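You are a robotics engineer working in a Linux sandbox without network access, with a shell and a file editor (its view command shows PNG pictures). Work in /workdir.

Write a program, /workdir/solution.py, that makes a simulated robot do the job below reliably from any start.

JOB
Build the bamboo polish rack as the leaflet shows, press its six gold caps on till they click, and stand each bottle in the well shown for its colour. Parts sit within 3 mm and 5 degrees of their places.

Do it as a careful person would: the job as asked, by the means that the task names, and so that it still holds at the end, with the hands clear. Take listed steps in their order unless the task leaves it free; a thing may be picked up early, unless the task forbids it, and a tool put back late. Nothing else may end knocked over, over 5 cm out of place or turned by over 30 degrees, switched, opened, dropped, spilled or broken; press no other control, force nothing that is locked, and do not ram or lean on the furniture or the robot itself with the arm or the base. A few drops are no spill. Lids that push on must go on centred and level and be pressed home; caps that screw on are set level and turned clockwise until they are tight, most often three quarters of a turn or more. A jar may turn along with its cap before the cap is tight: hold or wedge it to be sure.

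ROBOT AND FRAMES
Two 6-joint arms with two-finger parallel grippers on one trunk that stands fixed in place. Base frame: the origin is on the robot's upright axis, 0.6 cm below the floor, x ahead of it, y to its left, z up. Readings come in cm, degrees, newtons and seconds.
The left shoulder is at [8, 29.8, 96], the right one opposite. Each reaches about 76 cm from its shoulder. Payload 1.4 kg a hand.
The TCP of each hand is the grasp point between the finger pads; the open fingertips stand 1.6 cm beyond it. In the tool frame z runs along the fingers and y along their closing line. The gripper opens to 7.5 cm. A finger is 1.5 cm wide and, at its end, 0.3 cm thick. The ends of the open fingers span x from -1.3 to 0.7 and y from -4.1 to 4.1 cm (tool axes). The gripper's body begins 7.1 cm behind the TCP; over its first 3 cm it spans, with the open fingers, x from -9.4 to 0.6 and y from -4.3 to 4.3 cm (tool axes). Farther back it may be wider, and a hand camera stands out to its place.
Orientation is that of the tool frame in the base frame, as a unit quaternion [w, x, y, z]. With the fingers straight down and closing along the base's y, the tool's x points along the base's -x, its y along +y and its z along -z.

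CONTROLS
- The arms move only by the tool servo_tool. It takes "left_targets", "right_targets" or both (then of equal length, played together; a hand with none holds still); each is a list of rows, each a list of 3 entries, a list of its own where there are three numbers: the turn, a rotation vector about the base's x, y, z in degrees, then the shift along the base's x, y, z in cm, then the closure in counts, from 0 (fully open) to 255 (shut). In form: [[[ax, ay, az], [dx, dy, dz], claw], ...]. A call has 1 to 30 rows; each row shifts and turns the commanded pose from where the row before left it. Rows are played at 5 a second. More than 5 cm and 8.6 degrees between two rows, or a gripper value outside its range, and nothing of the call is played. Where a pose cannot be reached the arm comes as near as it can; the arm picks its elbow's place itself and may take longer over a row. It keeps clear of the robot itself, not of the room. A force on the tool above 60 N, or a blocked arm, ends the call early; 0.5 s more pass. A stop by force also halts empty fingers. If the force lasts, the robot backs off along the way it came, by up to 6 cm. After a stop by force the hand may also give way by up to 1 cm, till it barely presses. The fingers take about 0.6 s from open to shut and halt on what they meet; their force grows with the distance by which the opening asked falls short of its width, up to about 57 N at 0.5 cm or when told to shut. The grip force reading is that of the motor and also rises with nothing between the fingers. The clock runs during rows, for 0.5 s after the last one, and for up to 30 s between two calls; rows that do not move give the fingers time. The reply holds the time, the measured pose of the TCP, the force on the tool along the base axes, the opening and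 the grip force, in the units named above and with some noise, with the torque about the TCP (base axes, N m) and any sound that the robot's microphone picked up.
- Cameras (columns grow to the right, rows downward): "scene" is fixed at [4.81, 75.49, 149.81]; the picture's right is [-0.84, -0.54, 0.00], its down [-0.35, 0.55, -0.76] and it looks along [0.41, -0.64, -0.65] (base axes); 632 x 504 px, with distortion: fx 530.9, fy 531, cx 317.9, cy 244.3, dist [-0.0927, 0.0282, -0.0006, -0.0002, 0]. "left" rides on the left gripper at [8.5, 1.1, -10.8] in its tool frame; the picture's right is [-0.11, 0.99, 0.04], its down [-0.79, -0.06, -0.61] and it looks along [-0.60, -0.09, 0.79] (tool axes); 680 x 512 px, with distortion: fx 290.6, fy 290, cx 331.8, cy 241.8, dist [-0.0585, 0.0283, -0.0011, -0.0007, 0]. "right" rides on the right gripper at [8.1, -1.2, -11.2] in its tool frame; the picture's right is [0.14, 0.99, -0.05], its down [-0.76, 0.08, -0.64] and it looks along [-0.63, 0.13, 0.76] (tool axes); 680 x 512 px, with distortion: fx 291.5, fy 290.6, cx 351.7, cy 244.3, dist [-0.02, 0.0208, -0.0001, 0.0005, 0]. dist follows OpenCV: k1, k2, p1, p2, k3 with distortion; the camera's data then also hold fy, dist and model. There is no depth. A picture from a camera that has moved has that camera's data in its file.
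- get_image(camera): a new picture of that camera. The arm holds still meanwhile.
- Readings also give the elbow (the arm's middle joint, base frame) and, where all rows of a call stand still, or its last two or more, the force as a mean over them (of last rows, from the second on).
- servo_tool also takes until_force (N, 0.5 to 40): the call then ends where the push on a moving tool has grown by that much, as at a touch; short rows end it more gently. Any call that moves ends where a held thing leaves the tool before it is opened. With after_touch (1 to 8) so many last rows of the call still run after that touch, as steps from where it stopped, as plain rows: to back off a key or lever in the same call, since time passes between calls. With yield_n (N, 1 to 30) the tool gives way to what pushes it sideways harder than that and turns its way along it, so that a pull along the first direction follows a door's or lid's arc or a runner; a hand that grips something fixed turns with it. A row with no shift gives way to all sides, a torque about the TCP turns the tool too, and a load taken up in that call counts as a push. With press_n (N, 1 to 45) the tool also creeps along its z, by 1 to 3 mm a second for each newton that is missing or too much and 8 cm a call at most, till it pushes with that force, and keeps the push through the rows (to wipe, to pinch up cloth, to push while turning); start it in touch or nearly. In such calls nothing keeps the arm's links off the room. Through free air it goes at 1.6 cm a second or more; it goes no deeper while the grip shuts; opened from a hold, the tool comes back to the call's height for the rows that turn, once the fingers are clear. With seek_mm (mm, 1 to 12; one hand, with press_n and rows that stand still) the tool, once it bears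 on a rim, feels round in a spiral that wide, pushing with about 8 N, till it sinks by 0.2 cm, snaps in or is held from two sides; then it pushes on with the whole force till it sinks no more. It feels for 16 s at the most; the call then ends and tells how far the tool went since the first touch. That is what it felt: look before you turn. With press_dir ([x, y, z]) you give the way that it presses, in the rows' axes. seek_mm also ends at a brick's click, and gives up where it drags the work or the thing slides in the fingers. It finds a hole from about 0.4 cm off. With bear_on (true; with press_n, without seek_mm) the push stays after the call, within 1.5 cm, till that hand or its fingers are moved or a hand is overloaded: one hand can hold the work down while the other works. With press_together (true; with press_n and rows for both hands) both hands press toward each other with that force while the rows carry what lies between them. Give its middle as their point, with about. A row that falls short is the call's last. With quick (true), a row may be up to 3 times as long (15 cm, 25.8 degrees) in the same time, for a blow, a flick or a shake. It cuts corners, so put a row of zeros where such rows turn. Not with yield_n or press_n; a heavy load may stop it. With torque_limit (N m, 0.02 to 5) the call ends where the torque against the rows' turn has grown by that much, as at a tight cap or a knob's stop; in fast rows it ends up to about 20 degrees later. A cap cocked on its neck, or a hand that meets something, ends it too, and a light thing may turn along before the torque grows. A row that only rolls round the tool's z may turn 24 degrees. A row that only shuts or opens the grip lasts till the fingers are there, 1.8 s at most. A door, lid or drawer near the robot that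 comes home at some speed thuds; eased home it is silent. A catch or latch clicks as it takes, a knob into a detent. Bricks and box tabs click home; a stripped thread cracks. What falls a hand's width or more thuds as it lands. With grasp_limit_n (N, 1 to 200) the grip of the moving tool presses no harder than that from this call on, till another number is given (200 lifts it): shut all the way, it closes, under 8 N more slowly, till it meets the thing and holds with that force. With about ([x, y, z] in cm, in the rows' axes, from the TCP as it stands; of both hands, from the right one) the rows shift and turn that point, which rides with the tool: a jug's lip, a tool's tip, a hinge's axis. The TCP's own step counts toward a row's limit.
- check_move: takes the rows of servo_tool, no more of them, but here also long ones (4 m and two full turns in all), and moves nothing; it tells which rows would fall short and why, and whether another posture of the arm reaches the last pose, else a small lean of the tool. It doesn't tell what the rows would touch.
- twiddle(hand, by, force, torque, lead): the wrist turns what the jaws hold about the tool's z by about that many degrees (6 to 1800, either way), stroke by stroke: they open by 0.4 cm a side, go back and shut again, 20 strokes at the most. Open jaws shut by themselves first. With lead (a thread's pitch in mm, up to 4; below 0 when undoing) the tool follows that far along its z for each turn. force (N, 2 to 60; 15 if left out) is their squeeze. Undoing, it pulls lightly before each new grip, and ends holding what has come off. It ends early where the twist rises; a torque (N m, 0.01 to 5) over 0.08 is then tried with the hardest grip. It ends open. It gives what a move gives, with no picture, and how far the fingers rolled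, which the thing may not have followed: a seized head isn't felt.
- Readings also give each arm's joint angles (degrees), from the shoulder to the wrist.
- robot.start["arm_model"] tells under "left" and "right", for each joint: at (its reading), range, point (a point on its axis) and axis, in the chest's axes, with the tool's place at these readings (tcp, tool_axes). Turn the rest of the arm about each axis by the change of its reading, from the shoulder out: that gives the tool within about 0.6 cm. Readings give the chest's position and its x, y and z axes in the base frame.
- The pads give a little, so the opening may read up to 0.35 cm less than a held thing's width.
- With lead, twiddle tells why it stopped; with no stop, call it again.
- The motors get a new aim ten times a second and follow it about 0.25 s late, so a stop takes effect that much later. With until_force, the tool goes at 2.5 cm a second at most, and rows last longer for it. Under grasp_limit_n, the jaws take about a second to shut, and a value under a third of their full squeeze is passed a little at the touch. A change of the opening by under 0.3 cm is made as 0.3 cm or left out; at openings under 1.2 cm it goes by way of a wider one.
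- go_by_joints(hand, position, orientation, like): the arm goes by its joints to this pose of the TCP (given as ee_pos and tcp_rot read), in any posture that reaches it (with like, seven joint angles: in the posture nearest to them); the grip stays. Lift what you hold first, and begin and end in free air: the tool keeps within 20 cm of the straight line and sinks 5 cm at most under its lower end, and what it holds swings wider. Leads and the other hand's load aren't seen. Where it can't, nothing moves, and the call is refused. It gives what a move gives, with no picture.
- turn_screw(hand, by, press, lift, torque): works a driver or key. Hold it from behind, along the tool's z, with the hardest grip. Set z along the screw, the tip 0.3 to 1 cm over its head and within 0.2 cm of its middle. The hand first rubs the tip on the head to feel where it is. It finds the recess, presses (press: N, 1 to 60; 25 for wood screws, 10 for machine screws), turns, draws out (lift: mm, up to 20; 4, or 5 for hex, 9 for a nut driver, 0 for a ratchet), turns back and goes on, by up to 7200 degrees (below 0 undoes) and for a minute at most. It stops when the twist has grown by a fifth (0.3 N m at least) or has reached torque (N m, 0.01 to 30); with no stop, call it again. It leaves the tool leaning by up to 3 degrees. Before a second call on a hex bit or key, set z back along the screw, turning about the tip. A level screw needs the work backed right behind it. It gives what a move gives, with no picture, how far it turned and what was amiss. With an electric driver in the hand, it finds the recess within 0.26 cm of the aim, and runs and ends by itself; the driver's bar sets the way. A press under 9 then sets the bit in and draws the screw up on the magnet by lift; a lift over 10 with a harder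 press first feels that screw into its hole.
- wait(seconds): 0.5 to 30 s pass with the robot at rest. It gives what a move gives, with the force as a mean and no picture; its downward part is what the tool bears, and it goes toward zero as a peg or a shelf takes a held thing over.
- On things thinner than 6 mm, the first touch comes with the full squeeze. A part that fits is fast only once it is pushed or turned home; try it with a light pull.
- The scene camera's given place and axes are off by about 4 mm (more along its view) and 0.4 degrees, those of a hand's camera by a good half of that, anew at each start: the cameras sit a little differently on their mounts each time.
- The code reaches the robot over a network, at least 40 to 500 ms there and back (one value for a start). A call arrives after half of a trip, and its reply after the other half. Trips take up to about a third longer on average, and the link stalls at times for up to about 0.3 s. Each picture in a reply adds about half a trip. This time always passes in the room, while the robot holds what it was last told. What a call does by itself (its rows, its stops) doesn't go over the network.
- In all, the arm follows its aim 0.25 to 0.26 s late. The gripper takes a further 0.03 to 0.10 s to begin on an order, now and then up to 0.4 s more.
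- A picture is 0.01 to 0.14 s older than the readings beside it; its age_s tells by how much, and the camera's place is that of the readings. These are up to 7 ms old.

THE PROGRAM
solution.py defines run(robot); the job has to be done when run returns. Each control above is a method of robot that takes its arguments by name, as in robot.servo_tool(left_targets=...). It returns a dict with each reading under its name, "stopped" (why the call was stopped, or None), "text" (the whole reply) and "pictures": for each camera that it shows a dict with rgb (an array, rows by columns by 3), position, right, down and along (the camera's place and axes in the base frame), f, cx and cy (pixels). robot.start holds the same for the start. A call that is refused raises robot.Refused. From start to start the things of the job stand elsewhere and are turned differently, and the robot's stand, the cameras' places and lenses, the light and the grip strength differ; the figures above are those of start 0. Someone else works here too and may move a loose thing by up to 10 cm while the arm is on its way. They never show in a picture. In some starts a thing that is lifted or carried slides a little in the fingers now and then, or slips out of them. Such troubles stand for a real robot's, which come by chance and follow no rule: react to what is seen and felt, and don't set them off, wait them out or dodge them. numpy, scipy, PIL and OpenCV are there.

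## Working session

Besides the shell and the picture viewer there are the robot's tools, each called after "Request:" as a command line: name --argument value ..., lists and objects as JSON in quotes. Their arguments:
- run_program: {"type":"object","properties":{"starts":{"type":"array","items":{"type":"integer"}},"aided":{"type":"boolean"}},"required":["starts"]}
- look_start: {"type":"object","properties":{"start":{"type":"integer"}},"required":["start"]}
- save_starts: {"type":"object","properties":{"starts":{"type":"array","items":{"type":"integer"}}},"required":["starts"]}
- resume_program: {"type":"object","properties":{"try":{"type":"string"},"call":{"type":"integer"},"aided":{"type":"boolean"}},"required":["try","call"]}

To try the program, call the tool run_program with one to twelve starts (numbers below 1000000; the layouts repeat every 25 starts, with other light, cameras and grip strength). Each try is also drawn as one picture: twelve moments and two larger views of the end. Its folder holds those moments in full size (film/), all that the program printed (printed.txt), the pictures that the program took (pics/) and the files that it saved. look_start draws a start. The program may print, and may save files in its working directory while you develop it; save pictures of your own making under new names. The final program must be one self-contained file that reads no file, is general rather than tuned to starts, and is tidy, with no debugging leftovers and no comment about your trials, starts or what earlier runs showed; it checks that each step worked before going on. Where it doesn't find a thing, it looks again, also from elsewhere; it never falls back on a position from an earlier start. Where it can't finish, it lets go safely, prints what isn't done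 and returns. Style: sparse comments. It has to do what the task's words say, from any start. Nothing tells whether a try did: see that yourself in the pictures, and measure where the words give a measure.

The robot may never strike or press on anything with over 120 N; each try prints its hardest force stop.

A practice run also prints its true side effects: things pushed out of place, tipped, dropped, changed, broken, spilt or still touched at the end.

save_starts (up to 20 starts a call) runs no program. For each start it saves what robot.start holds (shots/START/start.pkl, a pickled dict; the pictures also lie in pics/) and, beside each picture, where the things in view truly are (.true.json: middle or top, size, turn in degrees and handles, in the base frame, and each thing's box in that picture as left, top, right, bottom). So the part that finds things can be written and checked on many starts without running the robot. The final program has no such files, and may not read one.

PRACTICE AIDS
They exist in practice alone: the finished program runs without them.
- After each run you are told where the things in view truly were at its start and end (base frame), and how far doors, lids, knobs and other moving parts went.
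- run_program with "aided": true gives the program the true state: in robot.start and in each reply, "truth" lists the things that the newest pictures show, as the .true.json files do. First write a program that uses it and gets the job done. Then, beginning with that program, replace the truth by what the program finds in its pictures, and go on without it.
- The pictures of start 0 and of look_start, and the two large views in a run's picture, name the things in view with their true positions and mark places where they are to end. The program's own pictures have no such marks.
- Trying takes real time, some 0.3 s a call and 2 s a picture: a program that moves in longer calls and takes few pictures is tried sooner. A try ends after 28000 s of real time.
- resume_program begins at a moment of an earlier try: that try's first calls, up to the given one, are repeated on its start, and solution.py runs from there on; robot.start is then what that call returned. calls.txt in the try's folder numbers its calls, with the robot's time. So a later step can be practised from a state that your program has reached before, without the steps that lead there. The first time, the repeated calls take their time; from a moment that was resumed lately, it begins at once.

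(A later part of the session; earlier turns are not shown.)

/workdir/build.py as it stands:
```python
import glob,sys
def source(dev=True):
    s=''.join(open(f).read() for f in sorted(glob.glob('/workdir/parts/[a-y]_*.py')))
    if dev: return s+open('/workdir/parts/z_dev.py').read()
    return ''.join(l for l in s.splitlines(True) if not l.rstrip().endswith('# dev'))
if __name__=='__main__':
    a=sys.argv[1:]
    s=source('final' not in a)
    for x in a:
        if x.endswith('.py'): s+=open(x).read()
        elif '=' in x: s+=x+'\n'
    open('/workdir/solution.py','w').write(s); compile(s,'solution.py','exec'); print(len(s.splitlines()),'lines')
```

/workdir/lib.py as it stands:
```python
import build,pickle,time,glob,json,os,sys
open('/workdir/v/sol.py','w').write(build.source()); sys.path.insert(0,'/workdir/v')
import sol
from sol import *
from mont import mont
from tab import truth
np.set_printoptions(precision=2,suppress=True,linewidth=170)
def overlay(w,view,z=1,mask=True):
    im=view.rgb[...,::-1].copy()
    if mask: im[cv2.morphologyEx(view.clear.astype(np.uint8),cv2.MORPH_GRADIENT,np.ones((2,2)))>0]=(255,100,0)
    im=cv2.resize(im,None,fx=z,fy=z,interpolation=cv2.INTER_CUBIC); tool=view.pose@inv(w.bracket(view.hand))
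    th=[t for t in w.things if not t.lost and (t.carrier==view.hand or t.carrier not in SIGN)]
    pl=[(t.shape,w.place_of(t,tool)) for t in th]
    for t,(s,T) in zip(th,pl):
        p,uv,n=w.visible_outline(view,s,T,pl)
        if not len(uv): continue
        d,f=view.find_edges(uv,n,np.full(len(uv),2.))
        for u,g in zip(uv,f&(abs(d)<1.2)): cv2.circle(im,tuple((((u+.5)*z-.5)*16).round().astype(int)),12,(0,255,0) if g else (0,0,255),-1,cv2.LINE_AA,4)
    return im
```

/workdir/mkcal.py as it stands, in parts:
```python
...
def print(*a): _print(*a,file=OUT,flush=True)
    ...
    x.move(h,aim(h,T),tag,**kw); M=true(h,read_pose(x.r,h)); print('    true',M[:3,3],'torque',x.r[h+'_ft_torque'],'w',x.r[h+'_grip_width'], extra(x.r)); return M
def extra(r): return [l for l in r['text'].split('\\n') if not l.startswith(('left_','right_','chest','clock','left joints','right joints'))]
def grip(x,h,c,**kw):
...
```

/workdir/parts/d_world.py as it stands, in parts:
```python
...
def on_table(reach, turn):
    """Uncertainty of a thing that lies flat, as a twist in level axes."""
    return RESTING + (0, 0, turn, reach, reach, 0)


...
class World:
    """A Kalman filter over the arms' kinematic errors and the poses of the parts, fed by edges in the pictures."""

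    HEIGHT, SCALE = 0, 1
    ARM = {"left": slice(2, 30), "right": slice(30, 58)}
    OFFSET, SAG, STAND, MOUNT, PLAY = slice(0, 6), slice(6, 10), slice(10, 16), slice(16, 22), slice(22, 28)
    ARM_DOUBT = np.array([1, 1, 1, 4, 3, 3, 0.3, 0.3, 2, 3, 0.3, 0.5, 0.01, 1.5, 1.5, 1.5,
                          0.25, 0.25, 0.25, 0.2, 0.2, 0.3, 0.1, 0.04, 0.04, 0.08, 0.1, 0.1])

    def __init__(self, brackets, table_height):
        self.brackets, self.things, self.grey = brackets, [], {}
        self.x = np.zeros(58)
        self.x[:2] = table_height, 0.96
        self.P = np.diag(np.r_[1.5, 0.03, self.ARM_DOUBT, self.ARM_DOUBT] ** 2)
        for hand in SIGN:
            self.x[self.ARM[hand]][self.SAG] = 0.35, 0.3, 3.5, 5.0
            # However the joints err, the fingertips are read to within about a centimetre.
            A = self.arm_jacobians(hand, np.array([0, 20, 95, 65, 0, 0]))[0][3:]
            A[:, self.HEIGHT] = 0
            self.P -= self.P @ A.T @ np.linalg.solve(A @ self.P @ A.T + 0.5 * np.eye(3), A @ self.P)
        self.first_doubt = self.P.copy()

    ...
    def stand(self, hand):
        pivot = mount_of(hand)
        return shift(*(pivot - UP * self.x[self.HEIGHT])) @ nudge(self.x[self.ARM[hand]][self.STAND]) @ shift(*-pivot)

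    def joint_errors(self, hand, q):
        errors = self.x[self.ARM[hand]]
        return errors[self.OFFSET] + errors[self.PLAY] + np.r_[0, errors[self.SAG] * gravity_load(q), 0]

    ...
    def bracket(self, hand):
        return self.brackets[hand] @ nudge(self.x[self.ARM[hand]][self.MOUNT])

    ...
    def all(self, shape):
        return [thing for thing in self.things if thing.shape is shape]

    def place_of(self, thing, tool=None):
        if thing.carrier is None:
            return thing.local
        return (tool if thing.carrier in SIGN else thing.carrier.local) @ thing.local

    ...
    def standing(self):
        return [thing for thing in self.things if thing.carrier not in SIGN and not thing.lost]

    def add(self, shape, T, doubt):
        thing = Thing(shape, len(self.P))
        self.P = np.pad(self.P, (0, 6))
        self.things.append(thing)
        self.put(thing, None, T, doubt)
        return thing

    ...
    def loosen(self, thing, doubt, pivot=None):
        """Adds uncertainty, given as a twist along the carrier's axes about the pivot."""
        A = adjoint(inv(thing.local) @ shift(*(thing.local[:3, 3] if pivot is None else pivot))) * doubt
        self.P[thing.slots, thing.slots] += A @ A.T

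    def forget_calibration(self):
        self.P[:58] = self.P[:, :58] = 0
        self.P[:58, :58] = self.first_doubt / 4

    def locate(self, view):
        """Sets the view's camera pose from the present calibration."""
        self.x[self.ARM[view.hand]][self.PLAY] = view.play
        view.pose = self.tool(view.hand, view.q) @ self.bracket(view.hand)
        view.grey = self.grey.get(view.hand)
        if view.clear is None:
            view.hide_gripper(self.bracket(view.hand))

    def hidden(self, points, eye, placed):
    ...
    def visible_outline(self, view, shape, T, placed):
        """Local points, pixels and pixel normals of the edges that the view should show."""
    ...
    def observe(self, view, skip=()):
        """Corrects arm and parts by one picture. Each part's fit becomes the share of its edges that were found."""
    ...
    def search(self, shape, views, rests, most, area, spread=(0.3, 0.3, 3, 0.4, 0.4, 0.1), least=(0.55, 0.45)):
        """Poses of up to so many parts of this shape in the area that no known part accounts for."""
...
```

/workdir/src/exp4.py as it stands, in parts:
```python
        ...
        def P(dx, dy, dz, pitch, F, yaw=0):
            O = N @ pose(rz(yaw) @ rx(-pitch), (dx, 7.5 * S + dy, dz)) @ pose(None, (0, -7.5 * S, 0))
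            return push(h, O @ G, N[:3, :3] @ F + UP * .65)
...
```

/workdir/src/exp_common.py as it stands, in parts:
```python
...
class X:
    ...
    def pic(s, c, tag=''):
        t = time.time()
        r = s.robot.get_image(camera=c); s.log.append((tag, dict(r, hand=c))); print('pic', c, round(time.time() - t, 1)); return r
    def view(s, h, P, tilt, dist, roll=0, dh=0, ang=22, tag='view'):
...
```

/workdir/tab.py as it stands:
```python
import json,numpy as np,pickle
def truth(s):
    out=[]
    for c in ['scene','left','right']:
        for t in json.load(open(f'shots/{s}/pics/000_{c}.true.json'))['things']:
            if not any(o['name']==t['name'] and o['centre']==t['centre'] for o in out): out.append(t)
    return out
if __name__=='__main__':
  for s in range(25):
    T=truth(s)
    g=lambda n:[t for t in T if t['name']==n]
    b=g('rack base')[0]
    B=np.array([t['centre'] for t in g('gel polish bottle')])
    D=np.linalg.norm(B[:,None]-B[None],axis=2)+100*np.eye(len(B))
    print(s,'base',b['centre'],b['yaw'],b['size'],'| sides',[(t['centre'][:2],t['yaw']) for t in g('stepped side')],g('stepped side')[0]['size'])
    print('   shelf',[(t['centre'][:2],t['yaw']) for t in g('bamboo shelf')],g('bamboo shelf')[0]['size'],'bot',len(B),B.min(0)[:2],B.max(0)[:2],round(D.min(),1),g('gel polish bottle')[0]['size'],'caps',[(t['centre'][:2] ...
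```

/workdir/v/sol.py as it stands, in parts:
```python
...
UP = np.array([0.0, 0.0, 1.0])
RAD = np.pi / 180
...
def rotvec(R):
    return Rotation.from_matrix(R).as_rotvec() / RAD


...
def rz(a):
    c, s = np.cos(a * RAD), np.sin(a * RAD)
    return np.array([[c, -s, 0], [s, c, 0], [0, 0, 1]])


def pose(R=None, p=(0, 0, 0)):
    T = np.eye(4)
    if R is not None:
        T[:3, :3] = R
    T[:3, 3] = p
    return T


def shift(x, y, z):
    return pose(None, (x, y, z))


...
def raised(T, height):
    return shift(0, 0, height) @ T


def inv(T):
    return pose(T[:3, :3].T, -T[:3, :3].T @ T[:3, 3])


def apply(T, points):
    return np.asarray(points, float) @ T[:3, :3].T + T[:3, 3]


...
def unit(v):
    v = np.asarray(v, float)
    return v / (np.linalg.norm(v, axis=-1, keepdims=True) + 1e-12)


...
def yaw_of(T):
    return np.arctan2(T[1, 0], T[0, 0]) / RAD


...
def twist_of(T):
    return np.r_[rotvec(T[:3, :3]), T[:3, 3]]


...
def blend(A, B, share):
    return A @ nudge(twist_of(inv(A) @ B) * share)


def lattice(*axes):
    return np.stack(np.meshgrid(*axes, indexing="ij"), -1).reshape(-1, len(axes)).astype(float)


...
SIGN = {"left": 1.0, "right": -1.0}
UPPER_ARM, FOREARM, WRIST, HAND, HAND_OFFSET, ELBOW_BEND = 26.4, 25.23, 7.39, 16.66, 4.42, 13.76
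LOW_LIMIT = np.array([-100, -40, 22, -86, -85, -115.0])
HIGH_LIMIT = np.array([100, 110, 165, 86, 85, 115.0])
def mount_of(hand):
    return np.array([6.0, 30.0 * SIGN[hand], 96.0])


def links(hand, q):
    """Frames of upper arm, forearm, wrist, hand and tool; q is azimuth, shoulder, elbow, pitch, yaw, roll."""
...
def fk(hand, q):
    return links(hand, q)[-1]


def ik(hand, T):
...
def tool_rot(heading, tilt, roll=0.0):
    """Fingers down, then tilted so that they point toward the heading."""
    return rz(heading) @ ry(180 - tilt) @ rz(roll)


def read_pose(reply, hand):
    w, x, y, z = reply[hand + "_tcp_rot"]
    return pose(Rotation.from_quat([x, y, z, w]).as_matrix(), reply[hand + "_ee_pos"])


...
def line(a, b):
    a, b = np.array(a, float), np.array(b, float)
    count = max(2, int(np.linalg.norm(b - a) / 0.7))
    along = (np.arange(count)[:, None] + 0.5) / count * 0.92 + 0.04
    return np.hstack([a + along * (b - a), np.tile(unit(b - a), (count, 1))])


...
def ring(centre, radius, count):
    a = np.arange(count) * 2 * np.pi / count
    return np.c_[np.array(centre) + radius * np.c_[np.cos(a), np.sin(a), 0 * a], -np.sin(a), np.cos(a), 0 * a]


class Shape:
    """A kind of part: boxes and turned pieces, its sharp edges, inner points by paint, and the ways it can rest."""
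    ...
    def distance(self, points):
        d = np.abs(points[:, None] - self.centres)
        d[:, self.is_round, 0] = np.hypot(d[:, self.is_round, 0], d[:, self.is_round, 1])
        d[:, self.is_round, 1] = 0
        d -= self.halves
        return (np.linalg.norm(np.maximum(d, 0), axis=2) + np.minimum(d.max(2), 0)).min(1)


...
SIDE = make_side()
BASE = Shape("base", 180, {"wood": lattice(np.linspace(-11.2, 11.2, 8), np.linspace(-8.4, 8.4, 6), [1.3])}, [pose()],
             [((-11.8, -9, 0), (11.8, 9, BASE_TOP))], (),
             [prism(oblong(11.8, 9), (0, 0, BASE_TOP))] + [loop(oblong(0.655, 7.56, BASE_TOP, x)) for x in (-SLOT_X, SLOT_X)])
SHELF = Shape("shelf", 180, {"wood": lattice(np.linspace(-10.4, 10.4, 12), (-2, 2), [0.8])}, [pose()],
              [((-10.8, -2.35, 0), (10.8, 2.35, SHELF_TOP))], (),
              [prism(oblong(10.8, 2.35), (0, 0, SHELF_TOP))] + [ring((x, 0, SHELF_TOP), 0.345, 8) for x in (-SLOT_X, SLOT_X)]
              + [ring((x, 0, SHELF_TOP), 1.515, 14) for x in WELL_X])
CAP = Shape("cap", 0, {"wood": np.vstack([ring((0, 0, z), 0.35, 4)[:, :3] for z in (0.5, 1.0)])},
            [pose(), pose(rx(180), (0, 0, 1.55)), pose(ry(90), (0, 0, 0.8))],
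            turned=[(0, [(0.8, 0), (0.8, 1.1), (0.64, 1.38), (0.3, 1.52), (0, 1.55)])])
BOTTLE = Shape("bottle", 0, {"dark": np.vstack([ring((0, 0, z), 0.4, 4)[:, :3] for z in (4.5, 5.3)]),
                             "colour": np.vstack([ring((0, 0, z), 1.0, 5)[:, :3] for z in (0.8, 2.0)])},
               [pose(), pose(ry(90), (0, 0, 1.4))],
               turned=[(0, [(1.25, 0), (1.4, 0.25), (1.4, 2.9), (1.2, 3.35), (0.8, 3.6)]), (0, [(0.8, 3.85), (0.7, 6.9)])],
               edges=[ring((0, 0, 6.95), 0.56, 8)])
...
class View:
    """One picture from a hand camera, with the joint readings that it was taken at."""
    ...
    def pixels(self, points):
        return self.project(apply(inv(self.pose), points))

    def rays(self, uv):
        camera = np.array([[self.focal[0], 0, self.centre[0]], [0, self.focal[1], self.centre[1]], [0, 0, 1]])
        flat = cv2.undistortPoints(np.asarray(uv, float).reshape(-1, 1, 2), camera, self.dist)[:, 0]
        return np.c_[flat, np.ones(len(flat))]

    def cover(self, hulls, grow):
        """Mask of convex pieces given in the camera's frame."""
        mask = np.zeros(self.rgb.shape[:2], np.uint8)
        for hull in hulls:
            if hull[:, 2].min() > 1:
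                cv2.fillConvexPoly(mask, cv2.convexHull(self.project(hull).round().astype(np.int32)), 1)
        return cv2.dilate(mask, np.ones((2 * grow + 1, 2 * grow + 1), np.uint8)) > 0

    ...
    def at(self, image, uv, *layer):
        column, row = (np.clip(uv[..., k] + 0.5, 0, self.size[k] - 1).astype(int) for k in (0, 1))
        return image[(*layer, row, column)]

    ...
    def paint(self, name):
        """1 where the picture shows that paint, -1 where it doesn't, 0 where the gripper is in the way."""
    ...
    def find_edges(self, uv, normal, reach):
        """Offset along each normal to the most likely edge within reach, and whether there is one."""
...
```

View /workdir/v/m.png

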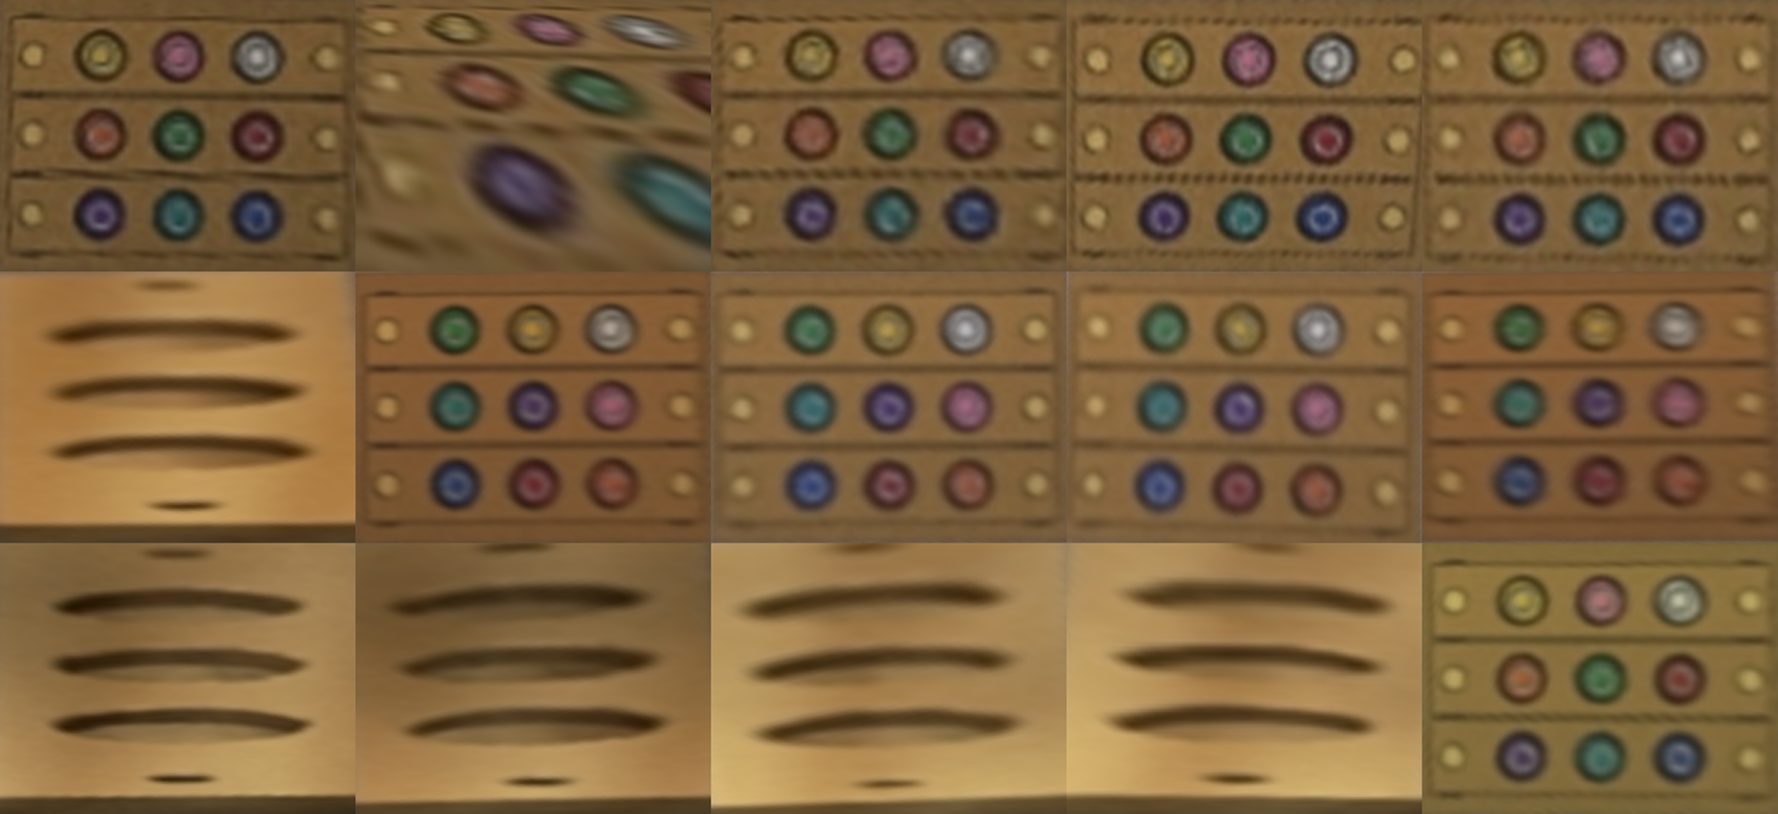

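```bash
cd /workdir && cat > parts/e_leaflet.py <<'EOF'


# ---------------------------------------------------------------- the leaflet

PLAN_CORNERS = np.array([(-1, 1, 0), (1, 1, 0), (1, -1, 0), (-1, -1, 0)]) * (4.1, 3.13, 0)


def brown_quads(view):
    """Corners of four-sided brown patches: top left, top right, bottom right, bottom left."""
    brown = cv2.morphologyEx((view.paint("wood") > 0).astype(np.uint8), cv2.MORPH_CLOSE, np.ones((3, 3)))
    for contour in cv2.findContours(brown, cv2.RETR_LIST, cv2.CHAIN_APPROX_NONE)[0]:
        if cv2.contourArea(contour) < 500:
            continue
        hull = cv2.convexHull(contour)
        corners = cv2.approxPolyDP(hull, 0.04 * cv2.arcLength(hull, True), True)[:, 0].astype(np.float32)
        if len(corners) != 4 or not 0.9 < cv2.contourArea(contour) / cv2.contourArea(corners) < 1.15:
            continue
        rim = contour[:, 0] + 4 * unit(contour[:, 0] - corners.mean(0))
        if np.mean(view.at(view.paint("wood"), rim) < 0) < 0.93:
            continue
        if cv2.contourArea(corners, True) < 0:
            corners = corners[::-1]
        rise = (unit(view.rays(corners)) @ view.pose[:3, :3].T)[:, 2]
        yield np.roll(corners, -np.argmax(rise + np.roll(rise, -1)), 0)


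class Plan:
    """A sighting of the leaflet's view from above: its pose, and the nine colours from the back row to the front."""

    def __init__(self, view, corners):
        square = np.float32([(0, 0), (236, 0), (236, 180), (0, 180)])
        flat = cv2.warpPerspective(view.rgb, cv2.getPerspectiveTransform(corners, square), (237, 181), flags=cv2.INTER_CUBIC)
        y, x = np.mgrid[-24:25, -24:25]
        radius = np.hypot(x, y)
        rim, wood = np.abs(radius - 15.5) < 2, (np.abs(radius - 22) < 2) & (np.abs(y) < 18)
        red = np.log(flat[..., 0] + 4.0)
        contrast = cv2.filter2D(red, -1, wood / wood.sum() - rim / rim.sum())
        rings, self.tones = [], []
        for row, column in itertools.product((37, 90, 143), (66, 118, 170)):
            window = contrast[row - 6:row + 7, column - 6:column + 7]
            down, right = np.array(np.unravel_index(window.argmax(), window.shape)) - 6 + (row, column)
            rings.append(window.max())
            self.tones.append(tone_of(flat[down - 24:down + 25, right - 24:right + 25][radius < 11].mean(0)) - view.grey)
        self.clarity = min(rings)
        self.pixels = cv2.contourArea(corners)
        _, turn, offset = cv2.solvePnP(PLAN_CORNERS, view.rays(corners)[:, :2].copy(), np.eye(3), None, flags=cv2.SOLVEPNP_IPPE)
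        self.pose = view.pose @ pose(cv2.Rodrigues(turn)[0], offset[:, 0])


def tone_of(rgb):
    r, g, b = np.log(np.asarray(rgb, float) + 4)
    return np.array([r - g, g - b, max(r, g, b)])


def find_plans(views):
    plans = [Plan(view, corners) for view in views for corners in brown_quads(view)]
    return sorted((plan for plan in plans if plan.clarity > 0.08), key=lambda plan: -plan.pixels)


def bottle_tone(world, bottle, views):
    """The colour of a bottle's body, from the side that each view faces."""
    T = world.place_of(bottle)
    placed = [(thing.shape, world.place_of(thing)) for thing in world.standing()]
    around = np.vstack([ring((0, 0, z), 1.4, 24)[:, :3] for z in (1.0, 1.5, 2.0, 2.5)])
    points = apply(T, around * world.scale)
    tones = []
    for view in views:
        eye = view.pose[:3, 3]
        facing = (unit(around * (1, 1, 0)) @ T[:3, :3].T * unit(eye - points)).sum(1) > 0.3
        uv = view.pixels(points[facing & ~world.hidden(points, eye, placed)])
        uv = uv[view.at(view.clear, uv)]
        if len(uv) > 8 and np.linalg.norm(eye - T[:3, 3]) < 55:
            tones.append(tone_of(np.median(view.at(view.rgb, uv), 0)) - view.grey)
    return np.median(tones, 0) if tones else None


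def colour_features(tones):
    """Hue and saturation as a point in a disc, and how pale the colour is; alike for print and paint."""
    red, yellow, light = np.array(tones).T
    rgb = np.exp(np.c_[red, 0 * red, -yellow])
    rgb /= rgb.max(1, keepdims=True)
    hue = unit(np.c_[rgb @ (1, -0.5, -0.5), rgb @ (0, 0.866, -0.866)])
    saturation = 1 - rgb.min(1)
    saturation /= np.median(saturation)
    pale = light + np.log(rgb.mean(1))
    return np.c_[hue * np.minimum(saturation / 0.6, 1)[:, None], 0.4 * saturation, 0.15 * (pale - pale.mean()) / pale.std()]


def match_colours(shown, painted):
    """For each colour on the leaflet, the index of the bottle that has it."""
    cost = ((colour_features(shown)[:, None] - colour_features(painted)) ** 2).sum(2)
    return linear_sum_assignment(cost)[1]
EOF
cat > parts/f_arm.py <<'EOF'


# ---------------------------------------------------------------- moving the arms

STIFFNESS = np.array([80, 80, 80, 10, 10, 10.0])
FULL_OPENING = 7.5
PLATFORM = Shape("platform", 360, {}, [], [((-30, -44, 79), (15.8, 44, 86))])
LEAFLET = Shape("leaflet", 360, {}, [], [((-34, -8, -1), (10, 30, 0))])


class Trouble(Exception):
    """A step went wrong; the job looks again and has another try."""


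def camera_pose(picture):
    u, _, v = np.linalg.svd(np.array([picture["right"], picture["down"], picture["along"]], float).T)
    return pose(u @ v, picture["position"])


def hand_balls(width, bracket):
    """Balls (x, y, z, radius) in the tool frame that outline fingers, body and camera."""
    balls = []
    for z in (1.5, 1.0, 0.3, -0.4, -1.1, -1.9, -2.7, -3.5, -4.4, -5.3, -6.2):
        far, out = np.interp(-z, (-1.6, 1, 5.3, 7.1), (-0.5, -2.3, -7.1, -8.6)), np.interp(-z, (-1.6, 1, 5.3), (0.3, 0.75, 2.4))
        for x, y in itertools.product(np.linspace(far + 0.1, 0.5, 2 + int(-far / 0.9)), (0.1, out - 0.1)):
            balls += [(x, side * (width / 2 + y), z, 0.1) for side in (-1, 1)]
    body = lattice(np.linspace(-8.4, -0.4, 6), np.linspace(-3.5, 3.5, 5), [-7.3], [1.0])
    motor = lattice([-HAND_OFFSET], [0], (-11, -14, -17), [3.8])
    return np.vstack([balls, body, motor, [(*apply(bracket, (0, 0, -1)), 1.8), (4, 0, -12.5, 1.8)]])


def within_limits(q, margin=0.0):
    return q is not None and np.all(q > LOW_LIMIT + margin) and np.all(q < HIGH_LIMIT - margin)


class Arm:
    def __init__(self, robot, world, hand):
        self.robot, self.world, self.hand = robot, world, hand
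        self.held = None
        self.lag = np.zeros(6)
        self.read(robot.start)
        self.command = fk(hand, self.q)
        self.claw = self.counts(self.width)
        self.home = ik(hand, pose(tool_rot(8 * SIGN[hand], 0), mount_of(hand) + rz(8 * SIGN[hand]) @ (17, 0, 1)))

    @staticmethod
    def counts(width):
        return int(np.clip(255 * (1 - width / FULL_OPENING), 0, 255))

    def read(self, reply):
        self.reply = reply
        self.q = ik(self.hand, read_pose(reply, self.hand))
        self.width = reply[self.hand + "_grip_width"]

    def tool(self):
        return self.world.tool(self.hand, self.q)

    def play(self, aims, **options):
        """Commands these joint angles, one row each where the step allows it."""
        rows = []
        for q in aims:
            T = fk(self.hand, q)
            turn, step = rotvec(T[:3, :3] @ self.command[:3, :3].T), T[:3, 3] - self.command[:3, 3]
            count = 1 + int(max(np.linalg.norm(turn) / 8.4, np.linalg.norm(step) / 4.8))
            rows += [[(turn / count).tolist(), (step / count).tolist(), self.claw]] * count
            self.command = T
        for first in range(0, len(rows), 30):
            self.read(self.robot.servo_tool(**{self.hand + "_targets": rows[first:first + 30]}, **options))
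            if self.reply["stopped"]:
                self.command = fk(self.hand, self.q)
                raise Trouble(f"the {self.hand} arm was stopped: {self.reply['stopped']}")

    def glide(self, waypoints, pace=1.0, learn=0.3):
        """Moves through free air along straight lines in joint space, easing in and out."""
        corners = np.array([self.q, *waypoints])
        dense = np.vstack([np.linspace(a, b, 8, endpoint=False) for a, b in zip(corners, corners[1:])] + [corners[-1]])
        poses = [fk(self.hand, q) for q in dense]
        steps = np.array([twist_of(inv(A) @ B) for A, B in zip(poses, poses[1:])])
        effort = np.r_[0, np.cumsum(np.maximum(np.linalg.norm(steps[:, :3], axis=1) / 8, np.linalg.norm(steps[:, 3:], axis=1) / 4))]
        count = int(np.ceil(effort[-1] / pace + 1.4))
        speed = np.minimum(1, np.minimum((np.arange(count) + 1) / 2, (count - np.arange(count)) / 3))
        marks = np.cumsum(speed) / speed.sum() * effort[-1]
        self.play(np.array([np.interp(marks, effort, column) for column in dense.T]).T + self.lag)
        miss = corners[-1] - self.q
        if np.abs(miss).max() > 2.5:
            note("resync", self.hand, miss)  # dev
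            self.command = fk(self.hand, self.q + self.lag)
        else:
            self.lag = np.clip(self.lag + learn * miss, -2, 2)

    def joints(self, T):
        q = self.world.joints(self.hand, T)
        if not within_limits(q, -3):
            raise Trouble(f"a pose is out of the {self.hand} arm's reach")
        return q

    def slide(self, T, pace=0.5, learn=0.7):
        """Moves the tool along a straight line."""
        start = self.tool()
        self.glide([self.joints(blend(start, T, share)) for share in (1 / 3, 2 / 3, 1)], pace, learn)

    def pushing(self, T, force, point):
        """The command that holds the tool at T while it exerts this force at a point, given the joints' softness."""
        q = self.joints(T)
        grip = apply(inv(T), point)
        here = apply(self.world.tool(self.hand, q), grip)
        levers = np.array([apply(self.world.tool(self.hand, q + 0.01 * e), grip) - here for e in np.eye(6)]) / RAD
        return q + self.lag + levers @ force / STIFFNESS / RAD

    def grip(self, width, **options):
        if self.counts(width) != self.claw:
            self.claw = self.counts(width)
            self.read(self.robot.servo_tool(**{self.hand + "_targets": [[[0, 0, 0], [0, 0, 0], self.claw]]}, **options))

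    def snap(self):
        picture = self.robot.get_image(camera=self.hand)["pictures"][self.hand]
        self.q = ik(self.hand, camera_pose(picture) @ inv(self.world.brackets[self.hand]))
        return View(self.hand, picture, self.q, self.width)

    def look(self):
        view = self.snap()
        self.world.age(self.held)
        self.world.observe(view)
        saw(self.world, view)  # dev
        return view

    def clearance(self, configurations, width, load=None, ignore=(), extra=(), floor=0.0):
        """For each configuration, the gap between the arm with its load (shape, pose in the tool) and all else."""
        world = self.world
        balls = hand_balls(width, world.bracket(self.hand))
        if load:
            balls = np.vstack([balls, np.c_[apply(load[1], load[0].skin * world.scale), np.zeros(len(load[0].skin))]])
        radii = np.r_[balls[:, 3], 4.0, 4.0, 4.0]
        points = []
        for q in configurations:
            _, fore, _, _, tool = world.stand(self.hand) @ np.array(links(self.hand, q + world.joint_errors(self.hand, q)))
            points.append(np.vstack([apply(tool, balls[:, :3]), apply(fore, np.outer((1, 0.75, 0.5), UP * FOREARM))]))
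        points = np.vstack(points)
        radii = np.tile(radii, len(configurations))
        gap = points[:, 2] - radii - floor
        solids = [(thing.shape, world.place_of(thing), world.scale) for thing in world.standing() if thing not in ignore]
        solids += [(shape, T, world.scale) for shape, T in extra] + [(shape, T, 1.0) for shape, T in world.fixtures()]
        for shape, T, scale in solids:
            near = np.linalg.norm(points - apply(T, shape.middle * scale), axis=1) - radii < shape.radius + 3
            if near.any():
                gap[near] = np.minimum(gap[near], shape.distance(apply(inv(T), points[near]) / scale) * scale - radii[near])
        return np.minimum(gap.reshape(len(configurations), -1).min(1), 3)

    def lifted(self, q, height):
        """A configuration with the hand about that much higher."""
        higher = ik(self.hand, raised(fk(self.hand, q), height))
        if higher is None or higher[2] < LOW_LIMIT[2]:
            swing = height / np.linalg.norm((fk(self.hand, q)[:3, 3] - mount_of(self.hand))[:2]) / RAD
            higher = q + swing * np.array([0, -1, 0, 0.5, 0, 0])
        return np.clip(higher, LOW_LIMIT, HIGH_LIMIT)

    def travel(self, goal):
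        """Goes to a configuration, passing over whatever stands between."""
        load = self.held and (self.held.shape, self.held.local)
        heights = [self.world.tool(self.hand, q)[2, 3] for q in (self.q, goal)]
        ends = self.clearance([self.q, goal], self.width, load)
        best = None
        for level in (0, 11, 15, 19, 23, 27):
            way = [self.q] + [self.lifted(q, level - z) for q, z in zip((self.q, goal), heights) if level > z + 0.5] + [goal]
            samples = np.vstack([np.linspace(a, b, 3 + int(np.abs(b - a).max() / 2.5)) for a, b in zip(way, way[1:])])
            away = np.array([np.abs(samples - end).max(1) for end in (self.q, goal)])
            wanted = np.minimum(2.2, (ends[:, None] - 0.4 + 0.06 * away).min(0))
            spare = (self.clearance(samples, self.width, load) - wanted).min()
            if best is None or spare > best[0]:
                best = spare, way
            if spare >= 0:
                break
        if best[0] < -1.5:
            raise Trouble(f"the {self.hand} arm has no free way")
        self.glide(best[1][1:], 0.85 if self.held else 1.0)

    def park(self):
        if np.abs(self.q - self.home).max() > 3:
            self.travel(self.home)

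    def viewpoint(self, target, distance, tilt, swing=0.0, roll=0.0):
        """A free configuration, if there is one, from which the camera sees the target past the fingers."""
        offset = target - mount_of(self.hand)
        R = tool_rot(np.arctan2(offset[1], offset[0]) / RAD + swing, tilt, roll)
        for farther in (0, 3, 6, 10, 15):
            eye = target - (distance + farther) * R @ (-np.sin(22 * RAD), 0, np.cos(22 * RAD))
            q = self.world.joints(self.hand, pose(R, eye - R @ self.world.bracket(self.hand)[:3, 3]))
            if within_limits(q) and self.clearance([q], self.width, floor=2.0)[0] > 2.5:
                return q
        return None

    def look_at(self, target, ways):
        views = []
        for way in ways:
            q = self.viewpoint(target, *way)
            if q is not None:
                self.travel(q)
                views.append(self.look())
        return views
EOF
python3 - <<'EOF'
p='/workdir/parts/d_world.py'; s=open(p).read()
s=s.replace('''        self.brackets, self.things, self.grey = brackets, [], {}
''','''        self.brackets, self.things, self.grey = brackets, [], {}
        self.furniture = []
''')
s=s.replace('''    def add(self, shape, T, doubt):''','''    def fixtures(self):
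        return [(PLATFORM, shift(0, 0, -self.x[self.HEIGHT]))] + self.furniture

    def add(self, shape, T, doubt):''')
s=s.replace('''    def forget_calibration(self):''','''    def age(self, held):
        """Lets old pictures count for less, and allows for a slip of the held part."""
        drift = np.r_[0, 0, self.ARM_DOUBT, self.ARM_DOUBT] * 0.004
        self.P[:58, :58] += np.diag(drift ** 2)
        for thing in self.standing():
            self.loosen(thing, np.array([0.02, 0.02, 0.03, 0.015, 0.015, 0.002]) * (0.4 if thing.carrier else 1))
        if held:
            self.loosen(held, np.array([0.05, 0.5, 0.05, 0.04, 0.005, 0.04]), np.zeros(3))

    def forget_calibration(self):''')
open(p,'w').write(s)
EOF
cat > parts/g_survey.py <<'EOF'


# ---------------------------------------------------------------- looking over the table

TABLE_AREA = (14, 82, -66, 66)
KIT = {SHELF: 3, SIDE: 2, BOTTLE: 9, CAP: 6}
# Azimuth and heading (both toward the middle), radius and tilt of the hand.
SURVEY = [(-22, -22, 27, 0), (-12, -12, 42, 18), (8, 75, 40, 0), (12, -5, 43, 20),
          (30, 30, 41, 10), (48, 0, 36, 5), (35, 45, 27, 0), (10, 10, 27, 0)]
# Distance, tilt, swing and roll of closer looks.
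CLOSE_LOOKS = [(27, 0, 0, 55), (28, 22, -40, 0), (28, 25, 0, 0), (28, 22, 40, 0), (27, 0, 0, -55)]


def level(T, height=None):
    return pose(rz(yaw_of(T)), (T[0, 3], T[1, 3], T[2, 3] if height is None else height))


class Bench:
    """The two arms and what they know of the table."""

    def __init__(self, robot):
        start = robot.start
        brackets = {hand: inv(read_pose(start, hand)) @ camera_pose(start["pictures"][hand]) for hand in SIGN}
        self.world = World(brackets, table_height=74.5)
        self.arms = {hand: Arm(robot, self.world, hand) for hand in SIGN}
        self.base = self.room = None

    def use(self, hand):
        """Hands the middle of the table to one arm."""
        for arm in self.arms.values():
            if arm.hand != hand:
                arm.park()
        return self.arms[hand]

    def sweep(self, hand, turn=0.0):
        arm, inward, views = self.use(hand), -SIGN[hand], []
        arm.grip(FULL_OPENING)
        for azimuth, heading, radius, tilt in SURVEY:
            place = mount_of(hand) + rz(inward * (azimuth + turn)) @ (radius, 0, 3)
            arm.travel(np.clip(ik(hand, pose(tool_rot(inward * (heading - 2 * turn), tilt), place)), LOW_LIMIT, HIGH_LIMIT))
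            views.append(arm.snap())
        return views

    def learn_table_colour(self, views):
        spots = lattice(np.arange(32, 52), np.arange(-35, 35), [0])
        for hand in SIGN:
            tones = []
            for view in views:
                if view.hand == hand:
                    self.world.locate(view)
                    uv = view.pixels(spots)
                    tones.append(view.at(view.tones(), uv[view.at(view.clear, uv)]))
            tones = np.vstack(tones)
            alike = np.linalg.norm((tones - np.median(tones, 0))[:, :2], axis=1) < 0.15
            self.world.grey[hand] = np.median(tones[alike], 0)
        for view in views:
            self.world.locate(view)

    def find_base(self, views):
        """Finds the base with arms that are not yet calibrated, and calibrates both on it."""
        world = self.world
        for hand in SIGN:
            own = [view for view in views if view.hand == hand]
            sightings = [(score, T, view) for view in own if view.q[0] * SIGN[hand] < 0 for T, score in
                         world.search(BASE, [view], BASE.rests, 1, (25, 70, -35, 35), (3, 3, 4, 1, 1, 1), (0.7, 0.45))]
            whole = [s for s in sightings if s[2].at(s[2].clear, s[2].pixels(apply(s[1], BASE.skin))).mean() > 0.7]
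            note("base", hand, [(round(s, 2), T[:3, 3]) for s, T, _ in whole])  # dev
            if not whole:
                return False
            _, T, first = max(whole, key=lambda sighting: sighting[0])
            if not world.all(BASE):
                T = level(T, 0)
                world.add(BASE, T if T[0, 1] > 0 else T @ pose(rz(180)), on_table(2, 4))
            for view in sorted(own, key=lambda view: np.abs(view.q - first.q).sum()):
                world.observe(view)
        self.base = world.all(BASE)[0]
        return True

    def find_kit(self, views):
        world = self.world
        for shape, count in KIT.items():
            missing = count - len(world.all(shape))
            if not missing:
                continue
            for view in views:
                world.locate(view)
            for T, score in world.search(shape, views, shape.rests[:1], missing, TABLE_AREA):
                note("found", shape.name, T[:3, 3], round(yaw_of(T)), round(score, 2))  # dev
                thing = world.add(shape, level(T, shape.rests[0][2, 3] * world.scale), on_table(0.3, 2))
                if shape is SIDE:
                    thing.in_holder = True
                    world.loosen(thing, np.array([0.5, 0.5, 0, 0, 0, 0.05]))
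            if shape in (SIDE, CAP):
                for view in views:
                    world.observe(view)
        return all(len(world.all(shape)) == count for shape, count in KIT.items())

    def map_table(self, views):
        """For each centimetre of the table, the distance to its edge or to anything that isn't of the kit."""
        world = self.world
        xs, ys = np.arange(*TABLE_AREA[:2]), np.arange(*TABLE_AREA[2:])
        cells = lattice(xs, ys, [0])
        placed = [(thing.shape, world.place_of(thing)) for thing in world.standing()]
        bare, other = np.zeros((2, len(cells)))
        for view in views:
            world.locate(view)
            known = view.cover([apply(inv(view.pose) @ T, hull * world.scale) for shape, T in placed for hull in shape.hulls], 3)
            votes = view.at(view.paint("table") * ~known, view.pixels(cells))
            bare, other = bare + (votes > 0), other + (votes < 0)
        free = bare > 0.5 * other
        for shape, T in placed:
            if shape is not SIDE:
                free |= shape.distance(apply(inv(T), cells) / world.scale) < 1.5
        self.room = ndimage.distance_transform_edt(np.pad(ndimage.median_filter(free.reshape(len(xs), len(ys)), 3), 1))[1:-1, 1:-1] - 0.5

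    def room_at(self, points):
        return ndimage.map_coordinates(self.room, (points[:, :2] - TABLE_AREA[::2]).T, order=1, cval=-1)

    def read_leaflet(self, views):
        """The nine colours that the leaflet shows, or None."""
        plans = find_plans(views)
        target = plans[0].pose[:3, 3] if plans else self.base.local[:3, 3] + (18, 0, 6)
        if plans:
            self.world.furniture = [(LEAFLET, plans[0].pose)]
        for hand in sorted(SIGN, key=lambda hand: abs(target[1] - mount_of(hand)[1])):
            plans = find_plans(self.use(hand).look_at(target, [(24, 30), (22, 35, 15), (24, 25, -15)])) + plans
            if len(plans) >= 3:
                break
        if not plans:
            return None
        plans = sorted(plans, key=lambda plan: -plan.pixels)[:3]
        self.world.furniture = [(LEAFLET, plans[0].pose)]
        return np.median([plan.tones for plan in plans], 0)

    def survey(self):
        """Finds the kit, and gives the bottles in the leaflet's order."""
        world, views = self.world, []
        for turn in (0, 6, -5):
            views = views[-2 * len(SURVEY):] + self.sweep("left", turn) + self.sweep("right", turn)
            keep("sweep", self, views)  # dev
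            if not world.grey:
                self.learn_table_colour(views)
            if (self.base or self.find_base(views)) and self.find_kit(views):
                break
        else:
            raise Trouble("the whole kit wasn't found")
        self.map_table(views)
        painted = [bottle_tone(world, bottle, views) for bottle in world.all(BOTTLE)]
        shown = self.read_leaflet(views)
        if shown is None or any(tone is None for tone in painted):
            raise Trouble("the colours couldn't be read")
        for bottle, tone in zip(world.all(BOTTLE), painted):
            bottle.colour = tone
        for hand in ("right", "left"):
            self.use(hand).look_at(self.base.local[:3, 3], CLOSE_LOOKS)
        self.shown = shown  # dev
        return [world.all(BOTTLE)[k] for k in match_colours(shown, painted)]
EOF
cat > parts/z_dev.py <<'EOF'


# ---------------------------------------------------------------- development only
import os, pickle, time, copy, sys, traceback
np.set_printoptions(precision=2, suppress=True, linewidth=200)
DEV = {"out": None, "n": 0, "t0": time.time(), "draw": True}


def note(*a):
    print(f"[{DEV['n']}]", *[round(float(x), 2) if isinstance(x, (float, np.floating)) else x for x in a], file=DEV["out"], flush=True)


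class Recorder:
    def __init__(s, robot, n=0):
        s.robot, s.start, s.Refused = robot, robot.start, robot.Refused
        DEV["out"] = open("out.txt", "w"); DEV["n"] = n; s.log = open("calls.pkl", "wb"); s.put("start", {}, robot.start)
    def put(s, name, kw, r):
        pickle.dump((DEV["n"], name, kw, dict(r, pictures={c: {k: v for k, v in p.items() if k != "rgb"} for c, p in r["pictures"].items()})), s.log); s.log.flush()
    def __getattr__(s, name):
        def call(**kw):
            DEV["n"] += 1
            r = getattr(s.robot, name)(**kw); s.put(name, kw, r)
            if name != "get_image":
                extra = [l for l in r["text"].split("\n") if l.strip() and not l.startswith(("left_", "right_", "chest", "clock", "left joints", "right joints"))]
                if extra: note("TEXT", extra)
            return r
        return call


class Pick(pickle.Pickler):
    def persistent_id(s, o):
        if isinstance(o, Shape): return ("shape", o.name)
        if isinstance(o, type) and globals().get(o.__name__) is o: return ("class", o.__name__)
        if type(o).__name__ in ("Recorder", "Replay", "Fake"): return ("robot", 0)
    def reducer_override(s, o):
        if isinstance(o, View): return object.__new__, (View,), dict(o.__dict__, cache={})
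        return NotImplemented


def load(path, robot=None):
    class U(pickle.Unpickler):
        def persistent_load(s, k):
            if k[0] == "shape": return [v for v in globals().values() if isinstance(v, Shape) and v.name == k[1]][0]
            return globals()[k[1]] if k[0] == "class" else robot
    return U(open(path, "rb")).load()


def keep(tag, *state):
    if DEV["out"]:
        os.makedirs("state", exist_ok=True)
        with open(f"state/{DEV['n']:03d}_{tag}.pkl", "wb") as f: Pick(f).dump(state)


def overlay(w, view, z=1, mask=False):
    im = view.rgb[..., ::-1].copy()
    if mask: im[cv2.morphologyEx(view.clear.astype(np.uint8), cv2.MORPH_GRADIENT, np.ones((2, 2))) > 0] = (255, 100, 0)
    im = cv2.resize(im, None, fx=z, fy=z, interpolation=cv2.INTER_CUBIC); tool = view.pose @ inv(w.bracket(view.hand))
    th = [t for t in w.things if not t.lost and (t.carrier == view.hand or t.carrier not in SIGN)]
    pl = [(t.shape, w.place_of(t, tool)) for t in th]
    for t, (s, T) in zip(th, pl):
        p, uv, n = w.visible_outline(view, s, T, pl)
        if not len(uv): continue
        d, f = view.find_edges(uv, n, np.full(len(uv), 2.))
        for u, g in zip(uv, f & (abs(d) < 1.2)): cv2.circle(im, tuple((((u + .5) * z - .5) * 16).round().astype(int)), 10, (0, 255, 0) if g else (0, 0, 255), -1, cv2.LINE_AA, 4)
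    return im


def saw(w, view):
    bad = [f"{t.shape.name}{w.things.index(t)}:{t.fit:.2f}" for t in w.things if t.fit is not None and (t.fit < 0.4 or t.carrier in SIGN)]
    if bad: note("  fit", *bad)
    if DEV["out"] and DEV["draw"]:
        os.makedirs("ov", exist_ok=True); cv2.imwrite(f"ov/{DEV['n']:03d}.jpg", overlay(w, view), [1, 88])
EOF
sed -i '/^def overlay/,$d' lib.py
cat >> lib.py <<'EOF'
def calls(run):
    L=[]
    with open(f'{run}/calls.pkl','rb') as f:
        try:
            while 1: L.append(pickle.load(f))
        except EOFError: return L
def withpics(run,n,r):
    return dict(r,pictures={c:dict(p,rgb=cv2.imread(f'{run}/pics/{n:03d}_{c}.png')[...,::-1].copy()) for c,p in r['pictures'].items()})
class Replay:
    class Refused(Exception): pass
    def __init__(s,run,n=0):
        s.run=run; s.L={c[0]:c for c in calls(run)}; DEV['n']=n; s.start=withpics(run,n,s.L[n][3]) if n==0 else s.L[n][3]
    def __getattr__(s,name):
        def call(**kw):
            DEV['n']+=1; n,nm,k,r=s.L[DEV['n']]; assert nm==name,(n,nm,name)
            return withpics(s.run,n,r)
        return call
EOF
cat > x_survey.py <<'EOF'
def run(robot):
    robot = Recorder(robot); b = Bench(robot)
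    try: order = b.survey(); keep('survey', b, order)
    except Exception: note(traceback.format_exc()); print('FAIL')
    note('time', time.time() - DEV['t0'], time.process_time())
EOF
python3 build.py x_survey.py
```

```text
1321 lines
```

Request:
run_program --starts '[0,5]' --aided true

```text
start 0: the program ran to its end; ended at 79 s after 68 calls; force stops 0; side effects: none; picture: runs/010_start0/film.png
truly, at the start (base frame, cm): rack base middle [52.5, 11.2, 76.0], turned -95.0 degrees; stepped side middle [55.8, 33.6, 80.4], turned 172.0 degrees; stepped side middle [60.8, 32.9, 80.4], turned 172.0 degrees; bamboo shelf middle [39.2, -20.6, 75.7], turned -85.0 degrees; gel polish bottle middle [30.8, 42.7, 78.5], turned -165.0 degrees; gel polish bottle middle [50.8, 44.0, 78.5], turned -157.0 degrees; gel polish bottle middle [38.9, 40.6, 78.5], turned 64.0 degrees; bamboo shelf middle [48.3, -20.8, 75.7], turned -79.0 degrees; gel polish bottle middle [44.3, 26.9, 78.5], turned 14.0 degrees; gel polish bottle middle [38.1, 16.7, 78.5], turned -96.0 degrees; gel polish bottle middle [30.0, 16.4, 78.5], turned -70.0 degrees; bamboo shelf middle [57.1, -18.7, 75.7], turned -88.0 degrees; gel polish bottle middle [33.3, 33.1, 78.5], turned 95.0 degrees; gel polish bottle middle [31.8, 26.7, 78.5], turned -74.0 degrees; gel polish bottle middle [33.7, 13.2, 78.5], turned -72.0 degrees; locking cap middle [62.9, -26.2, 75.9], turned 175.0 degrees
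truly, at the end (base frame, cm): rack base middle [52.5, 11.2, 76.0], turned -95.0 degrees; stepped side middle [55.8, 33.6, 80.4], turned 172.0 degrees; stepped side middle [60.8, 32.9, 80.4], turned 172.0 degrees; bamboo shelf middle [39.2, -20.6, 75.7], turned -85.0 degrees; gel polish bottle middle [30.8, 42.7, 78.5], turned -165.0 degrees; gel polish bottle middle [50.8, 44.0, 78.5], turned -157.0 degrees; gel polish bottle middle [38.9, 40.6, 78.5], turned 64.0 degrees; bamboo shelf middle [48.3, -20.8, 75.7], turned -79.0 degrees; gel polish bottle middle [44.3, 26.9, 78.5], turned 14.0 degrees; gel polish bottle middle [38.1, 16.7, 78.5], turned -96.0 degrees; gel polish bottle middle [30.0, 16.4, 78.5], turned -70.0 degrees; bamboo shelf middle [57.1, -18.7, 75.7], turned -88.0 degrees; gel polish bottle middle [33.3, 33.1, 78.5], turned 95.0 degrees; gel polish bottle middle [31.8, 26.7, 78.5], turned -74.0 degrees; gel polish bottle middle [33.7, 13.2, 78.5], turned -72.0 degrees; locking cap middle [63.9, -13.0, 75.9], turned -94.0 degrees
FAIL

start 5: the program ran to its end; ended at 83 s after 68 calls; force stops 0; side effects: none; picture: runs/010_start5/film.png
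truly, at the start (base frame, cm): rack base middle [53.5, 11.1, 74.9], turned -70.0 degrees; stepped side middle [57.6, 37.4, 79.3], turned -152.0 degrees; stepped side middle [62.0, 39.6, 79.3], turned -153.0 degrees; bamboo shelf middle [40.4, -24.6, 74.7], turned -90.0 degrees; gel polish bottle middle [36.5, 17.7, 77.4], turned -104.0 degrees; gel polish bottle middle [36.9, 26.2, 77.4], turned -176.0 degrees; gel polish bottle middle [34.2, 46.8, 77.4], turned 2.0 degrees; bamboo shelf middle [51.9, -21.0, 74.7], turned -79.0 degrees; gel polish bottle middle [49.7, 52.0, 77.4], turned -6.0 degrees; gel polish bottle middle [42.0, 39.8, 77.4], turned -124.0 degrees; gel polish bottle middle [35.4, -0.9, 77.4], turned 62.0 degrees; bamboo shelf middle [59.7, -18.7, 74.7], turned -77.0 degrees; gel polish bottle middle [33.4, 21.2, 77.4], turned 41.0 degrees; gel polish bottle middle [38.9, 32.3, 77.4], turned 87.0 degrees; gel polish bottle middle [33.8, 34.0, 77.4], turned 75.0 degrees; locking cap middle [65.2, -30.7, 74.9], turned 131.0 degrees
truly, at the end (base frame, cm): rack base middle [53.5, 11.1, 74.9], turned -70.0 degrees; stepped side middle [57.6, 37.4, 79.3], turned -152.0 degrees; stepped side middle [62.0, 39.6, 79.3], turned -153.0 degrees; bamboo shelf middle [40.4, -24.6, 74.7], turned -90.0 degrees; gel polish bottle middle [36.5, 17.7, 77.4], turned -104.0 degrees; gel polish bottle middle [36.9, 26.2, 77.4], turned -176.0 degrees; gel polish bottle middle [34.2, 46.8, 77.4], turned 2.0 degrees; bamboo shelf middle [51.9, -21.0, 74.7], turned -79.0 degrees; gel polish bottle middle [49.7, 52.0, 77.4], turned -6.0 degrees; gel polish bottle middle [42.0, 39.8, 77.4], turned -124.0 degrees; gel polish bottle middle [35.4, -0.9, 77.4], turned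 62.0 degrees; bamboo shelf middle [59.7, -18.7, 74.7], turned -77.0 degrees; gel polish bottle middle [33.4, 21.2, 77.4], turned 41.0 degrees; gel polish bottle middle [38.9, 32.3, 77.4], turned 87.0 degrees; gel polish bottle middle [33.8, 34.0, 77.4], turned 75.0 degrees; locking cap middle [65.2, -30.7, 74.9], turned 131.0 degrees
FAIL
```

```bash
cd /workdir && cut -c1-220 runs/010_start0/out.txt; tail -12 runs/010_start5/out.txt; df -h . | tail -1; du -sh runs/010_start0
```

```text
[19] TEXT ['the right forearm leant on something, up to 8 N']
[19] resync right [-1.51  1.29 -0.83 -3.12  1.85  0.02]
[21] TEXT ['the right forearm leant on something, up to 12 N']
[23] resync right [ 3.23  2.05 -3.63  5.16  1.33  2.03]
[34] base left [(np.float64(1.36), array([53.46,  9.73,  1.03])), (np.float64(1.19), array([53.7 ,  9.41,  1.49])), (np.float64(1.4), array([52.08,  9.04,  0.58])), (np.float64(1.39), array([51.07,  9.58, -0.02])), (np.f
[34] base right []
[68] Traceback (most recent call last):
  File "solution.py", line 1319, in run
    try: order = b.survey(); keep('survey', b, order)
                 ~~~~~~~~^^
  File "solution.py", line 1230, in survey
    if (self.base or self.find_base(views)) and self.find_kit(views):
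                     ~~~~~~~~~~~~~~^^^^^^^
  File "solution.py", line 1152, in find_base
    world.search(BASE, [view], BASE.rests, 1, (25, 70, -35, 35), (3, 3, 4, 1, 1, 1), (0.7, 0.45))]
    ~~~~~~~~~~~~^^^^^^^^^^^^^^^^^^^^^^^^^^^^^^^^^^^^^^^^^^^^^^^^^^^^^^^^^^^^^^^^^^^^^^^^^^^^^^^^^
  File "solution.py", line 728, in search
    masks = [~view.cover([apply(inv(view.pose) @ T, hull * self.scale) for other, T in placed for hull in other.hulls], 2)
                                ~~~^^^^^^^^^^^
  File "solution.py", line 65, in inv
    return pose(T[:3, :3].T, -T[:3, :3].T @ T[:3, 3])
                ~^^^^^^^^
TypeError: 'NoneType' object is not subscriptable

[68] time 71.44 2.68
  File "solution.py", line 1152, in find_base
    world.search(BASE, [view], BASE.rests, 1, (25, 70, -35, 35), (3, 3, 4, 1, 1, 1), (0.7, 0.45))]
    ~~~~~~~~~~~~^^^^^^^^^^^^^^^^^^^^^^^^^^^^^^^^^^^^^^^^^^^^^^^^^^^^^^^^^^^^^^^^^^^^^^^^^^^^^^^^^
  File "solution.py", line 728, in search
    masks = [~view.cover([apply(inv(view.pose) @ T, hull * self.scale) for other, T in placed for hull in other.hulls], 2)
                                ~~~^^^^^^^^^^^
  File "solution.py", line 65, in inv
    return pose(T[:3, :3].T, -T[:3, :3].T @ T[:3, 3])
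                ~^^^^^^^^
TypeError: 'NoneType' object is not subscriptable

[68] time 72.98 2.2
/dev/vda        252G  2.2G   79G   3% /
74M	runs/010_start0
```

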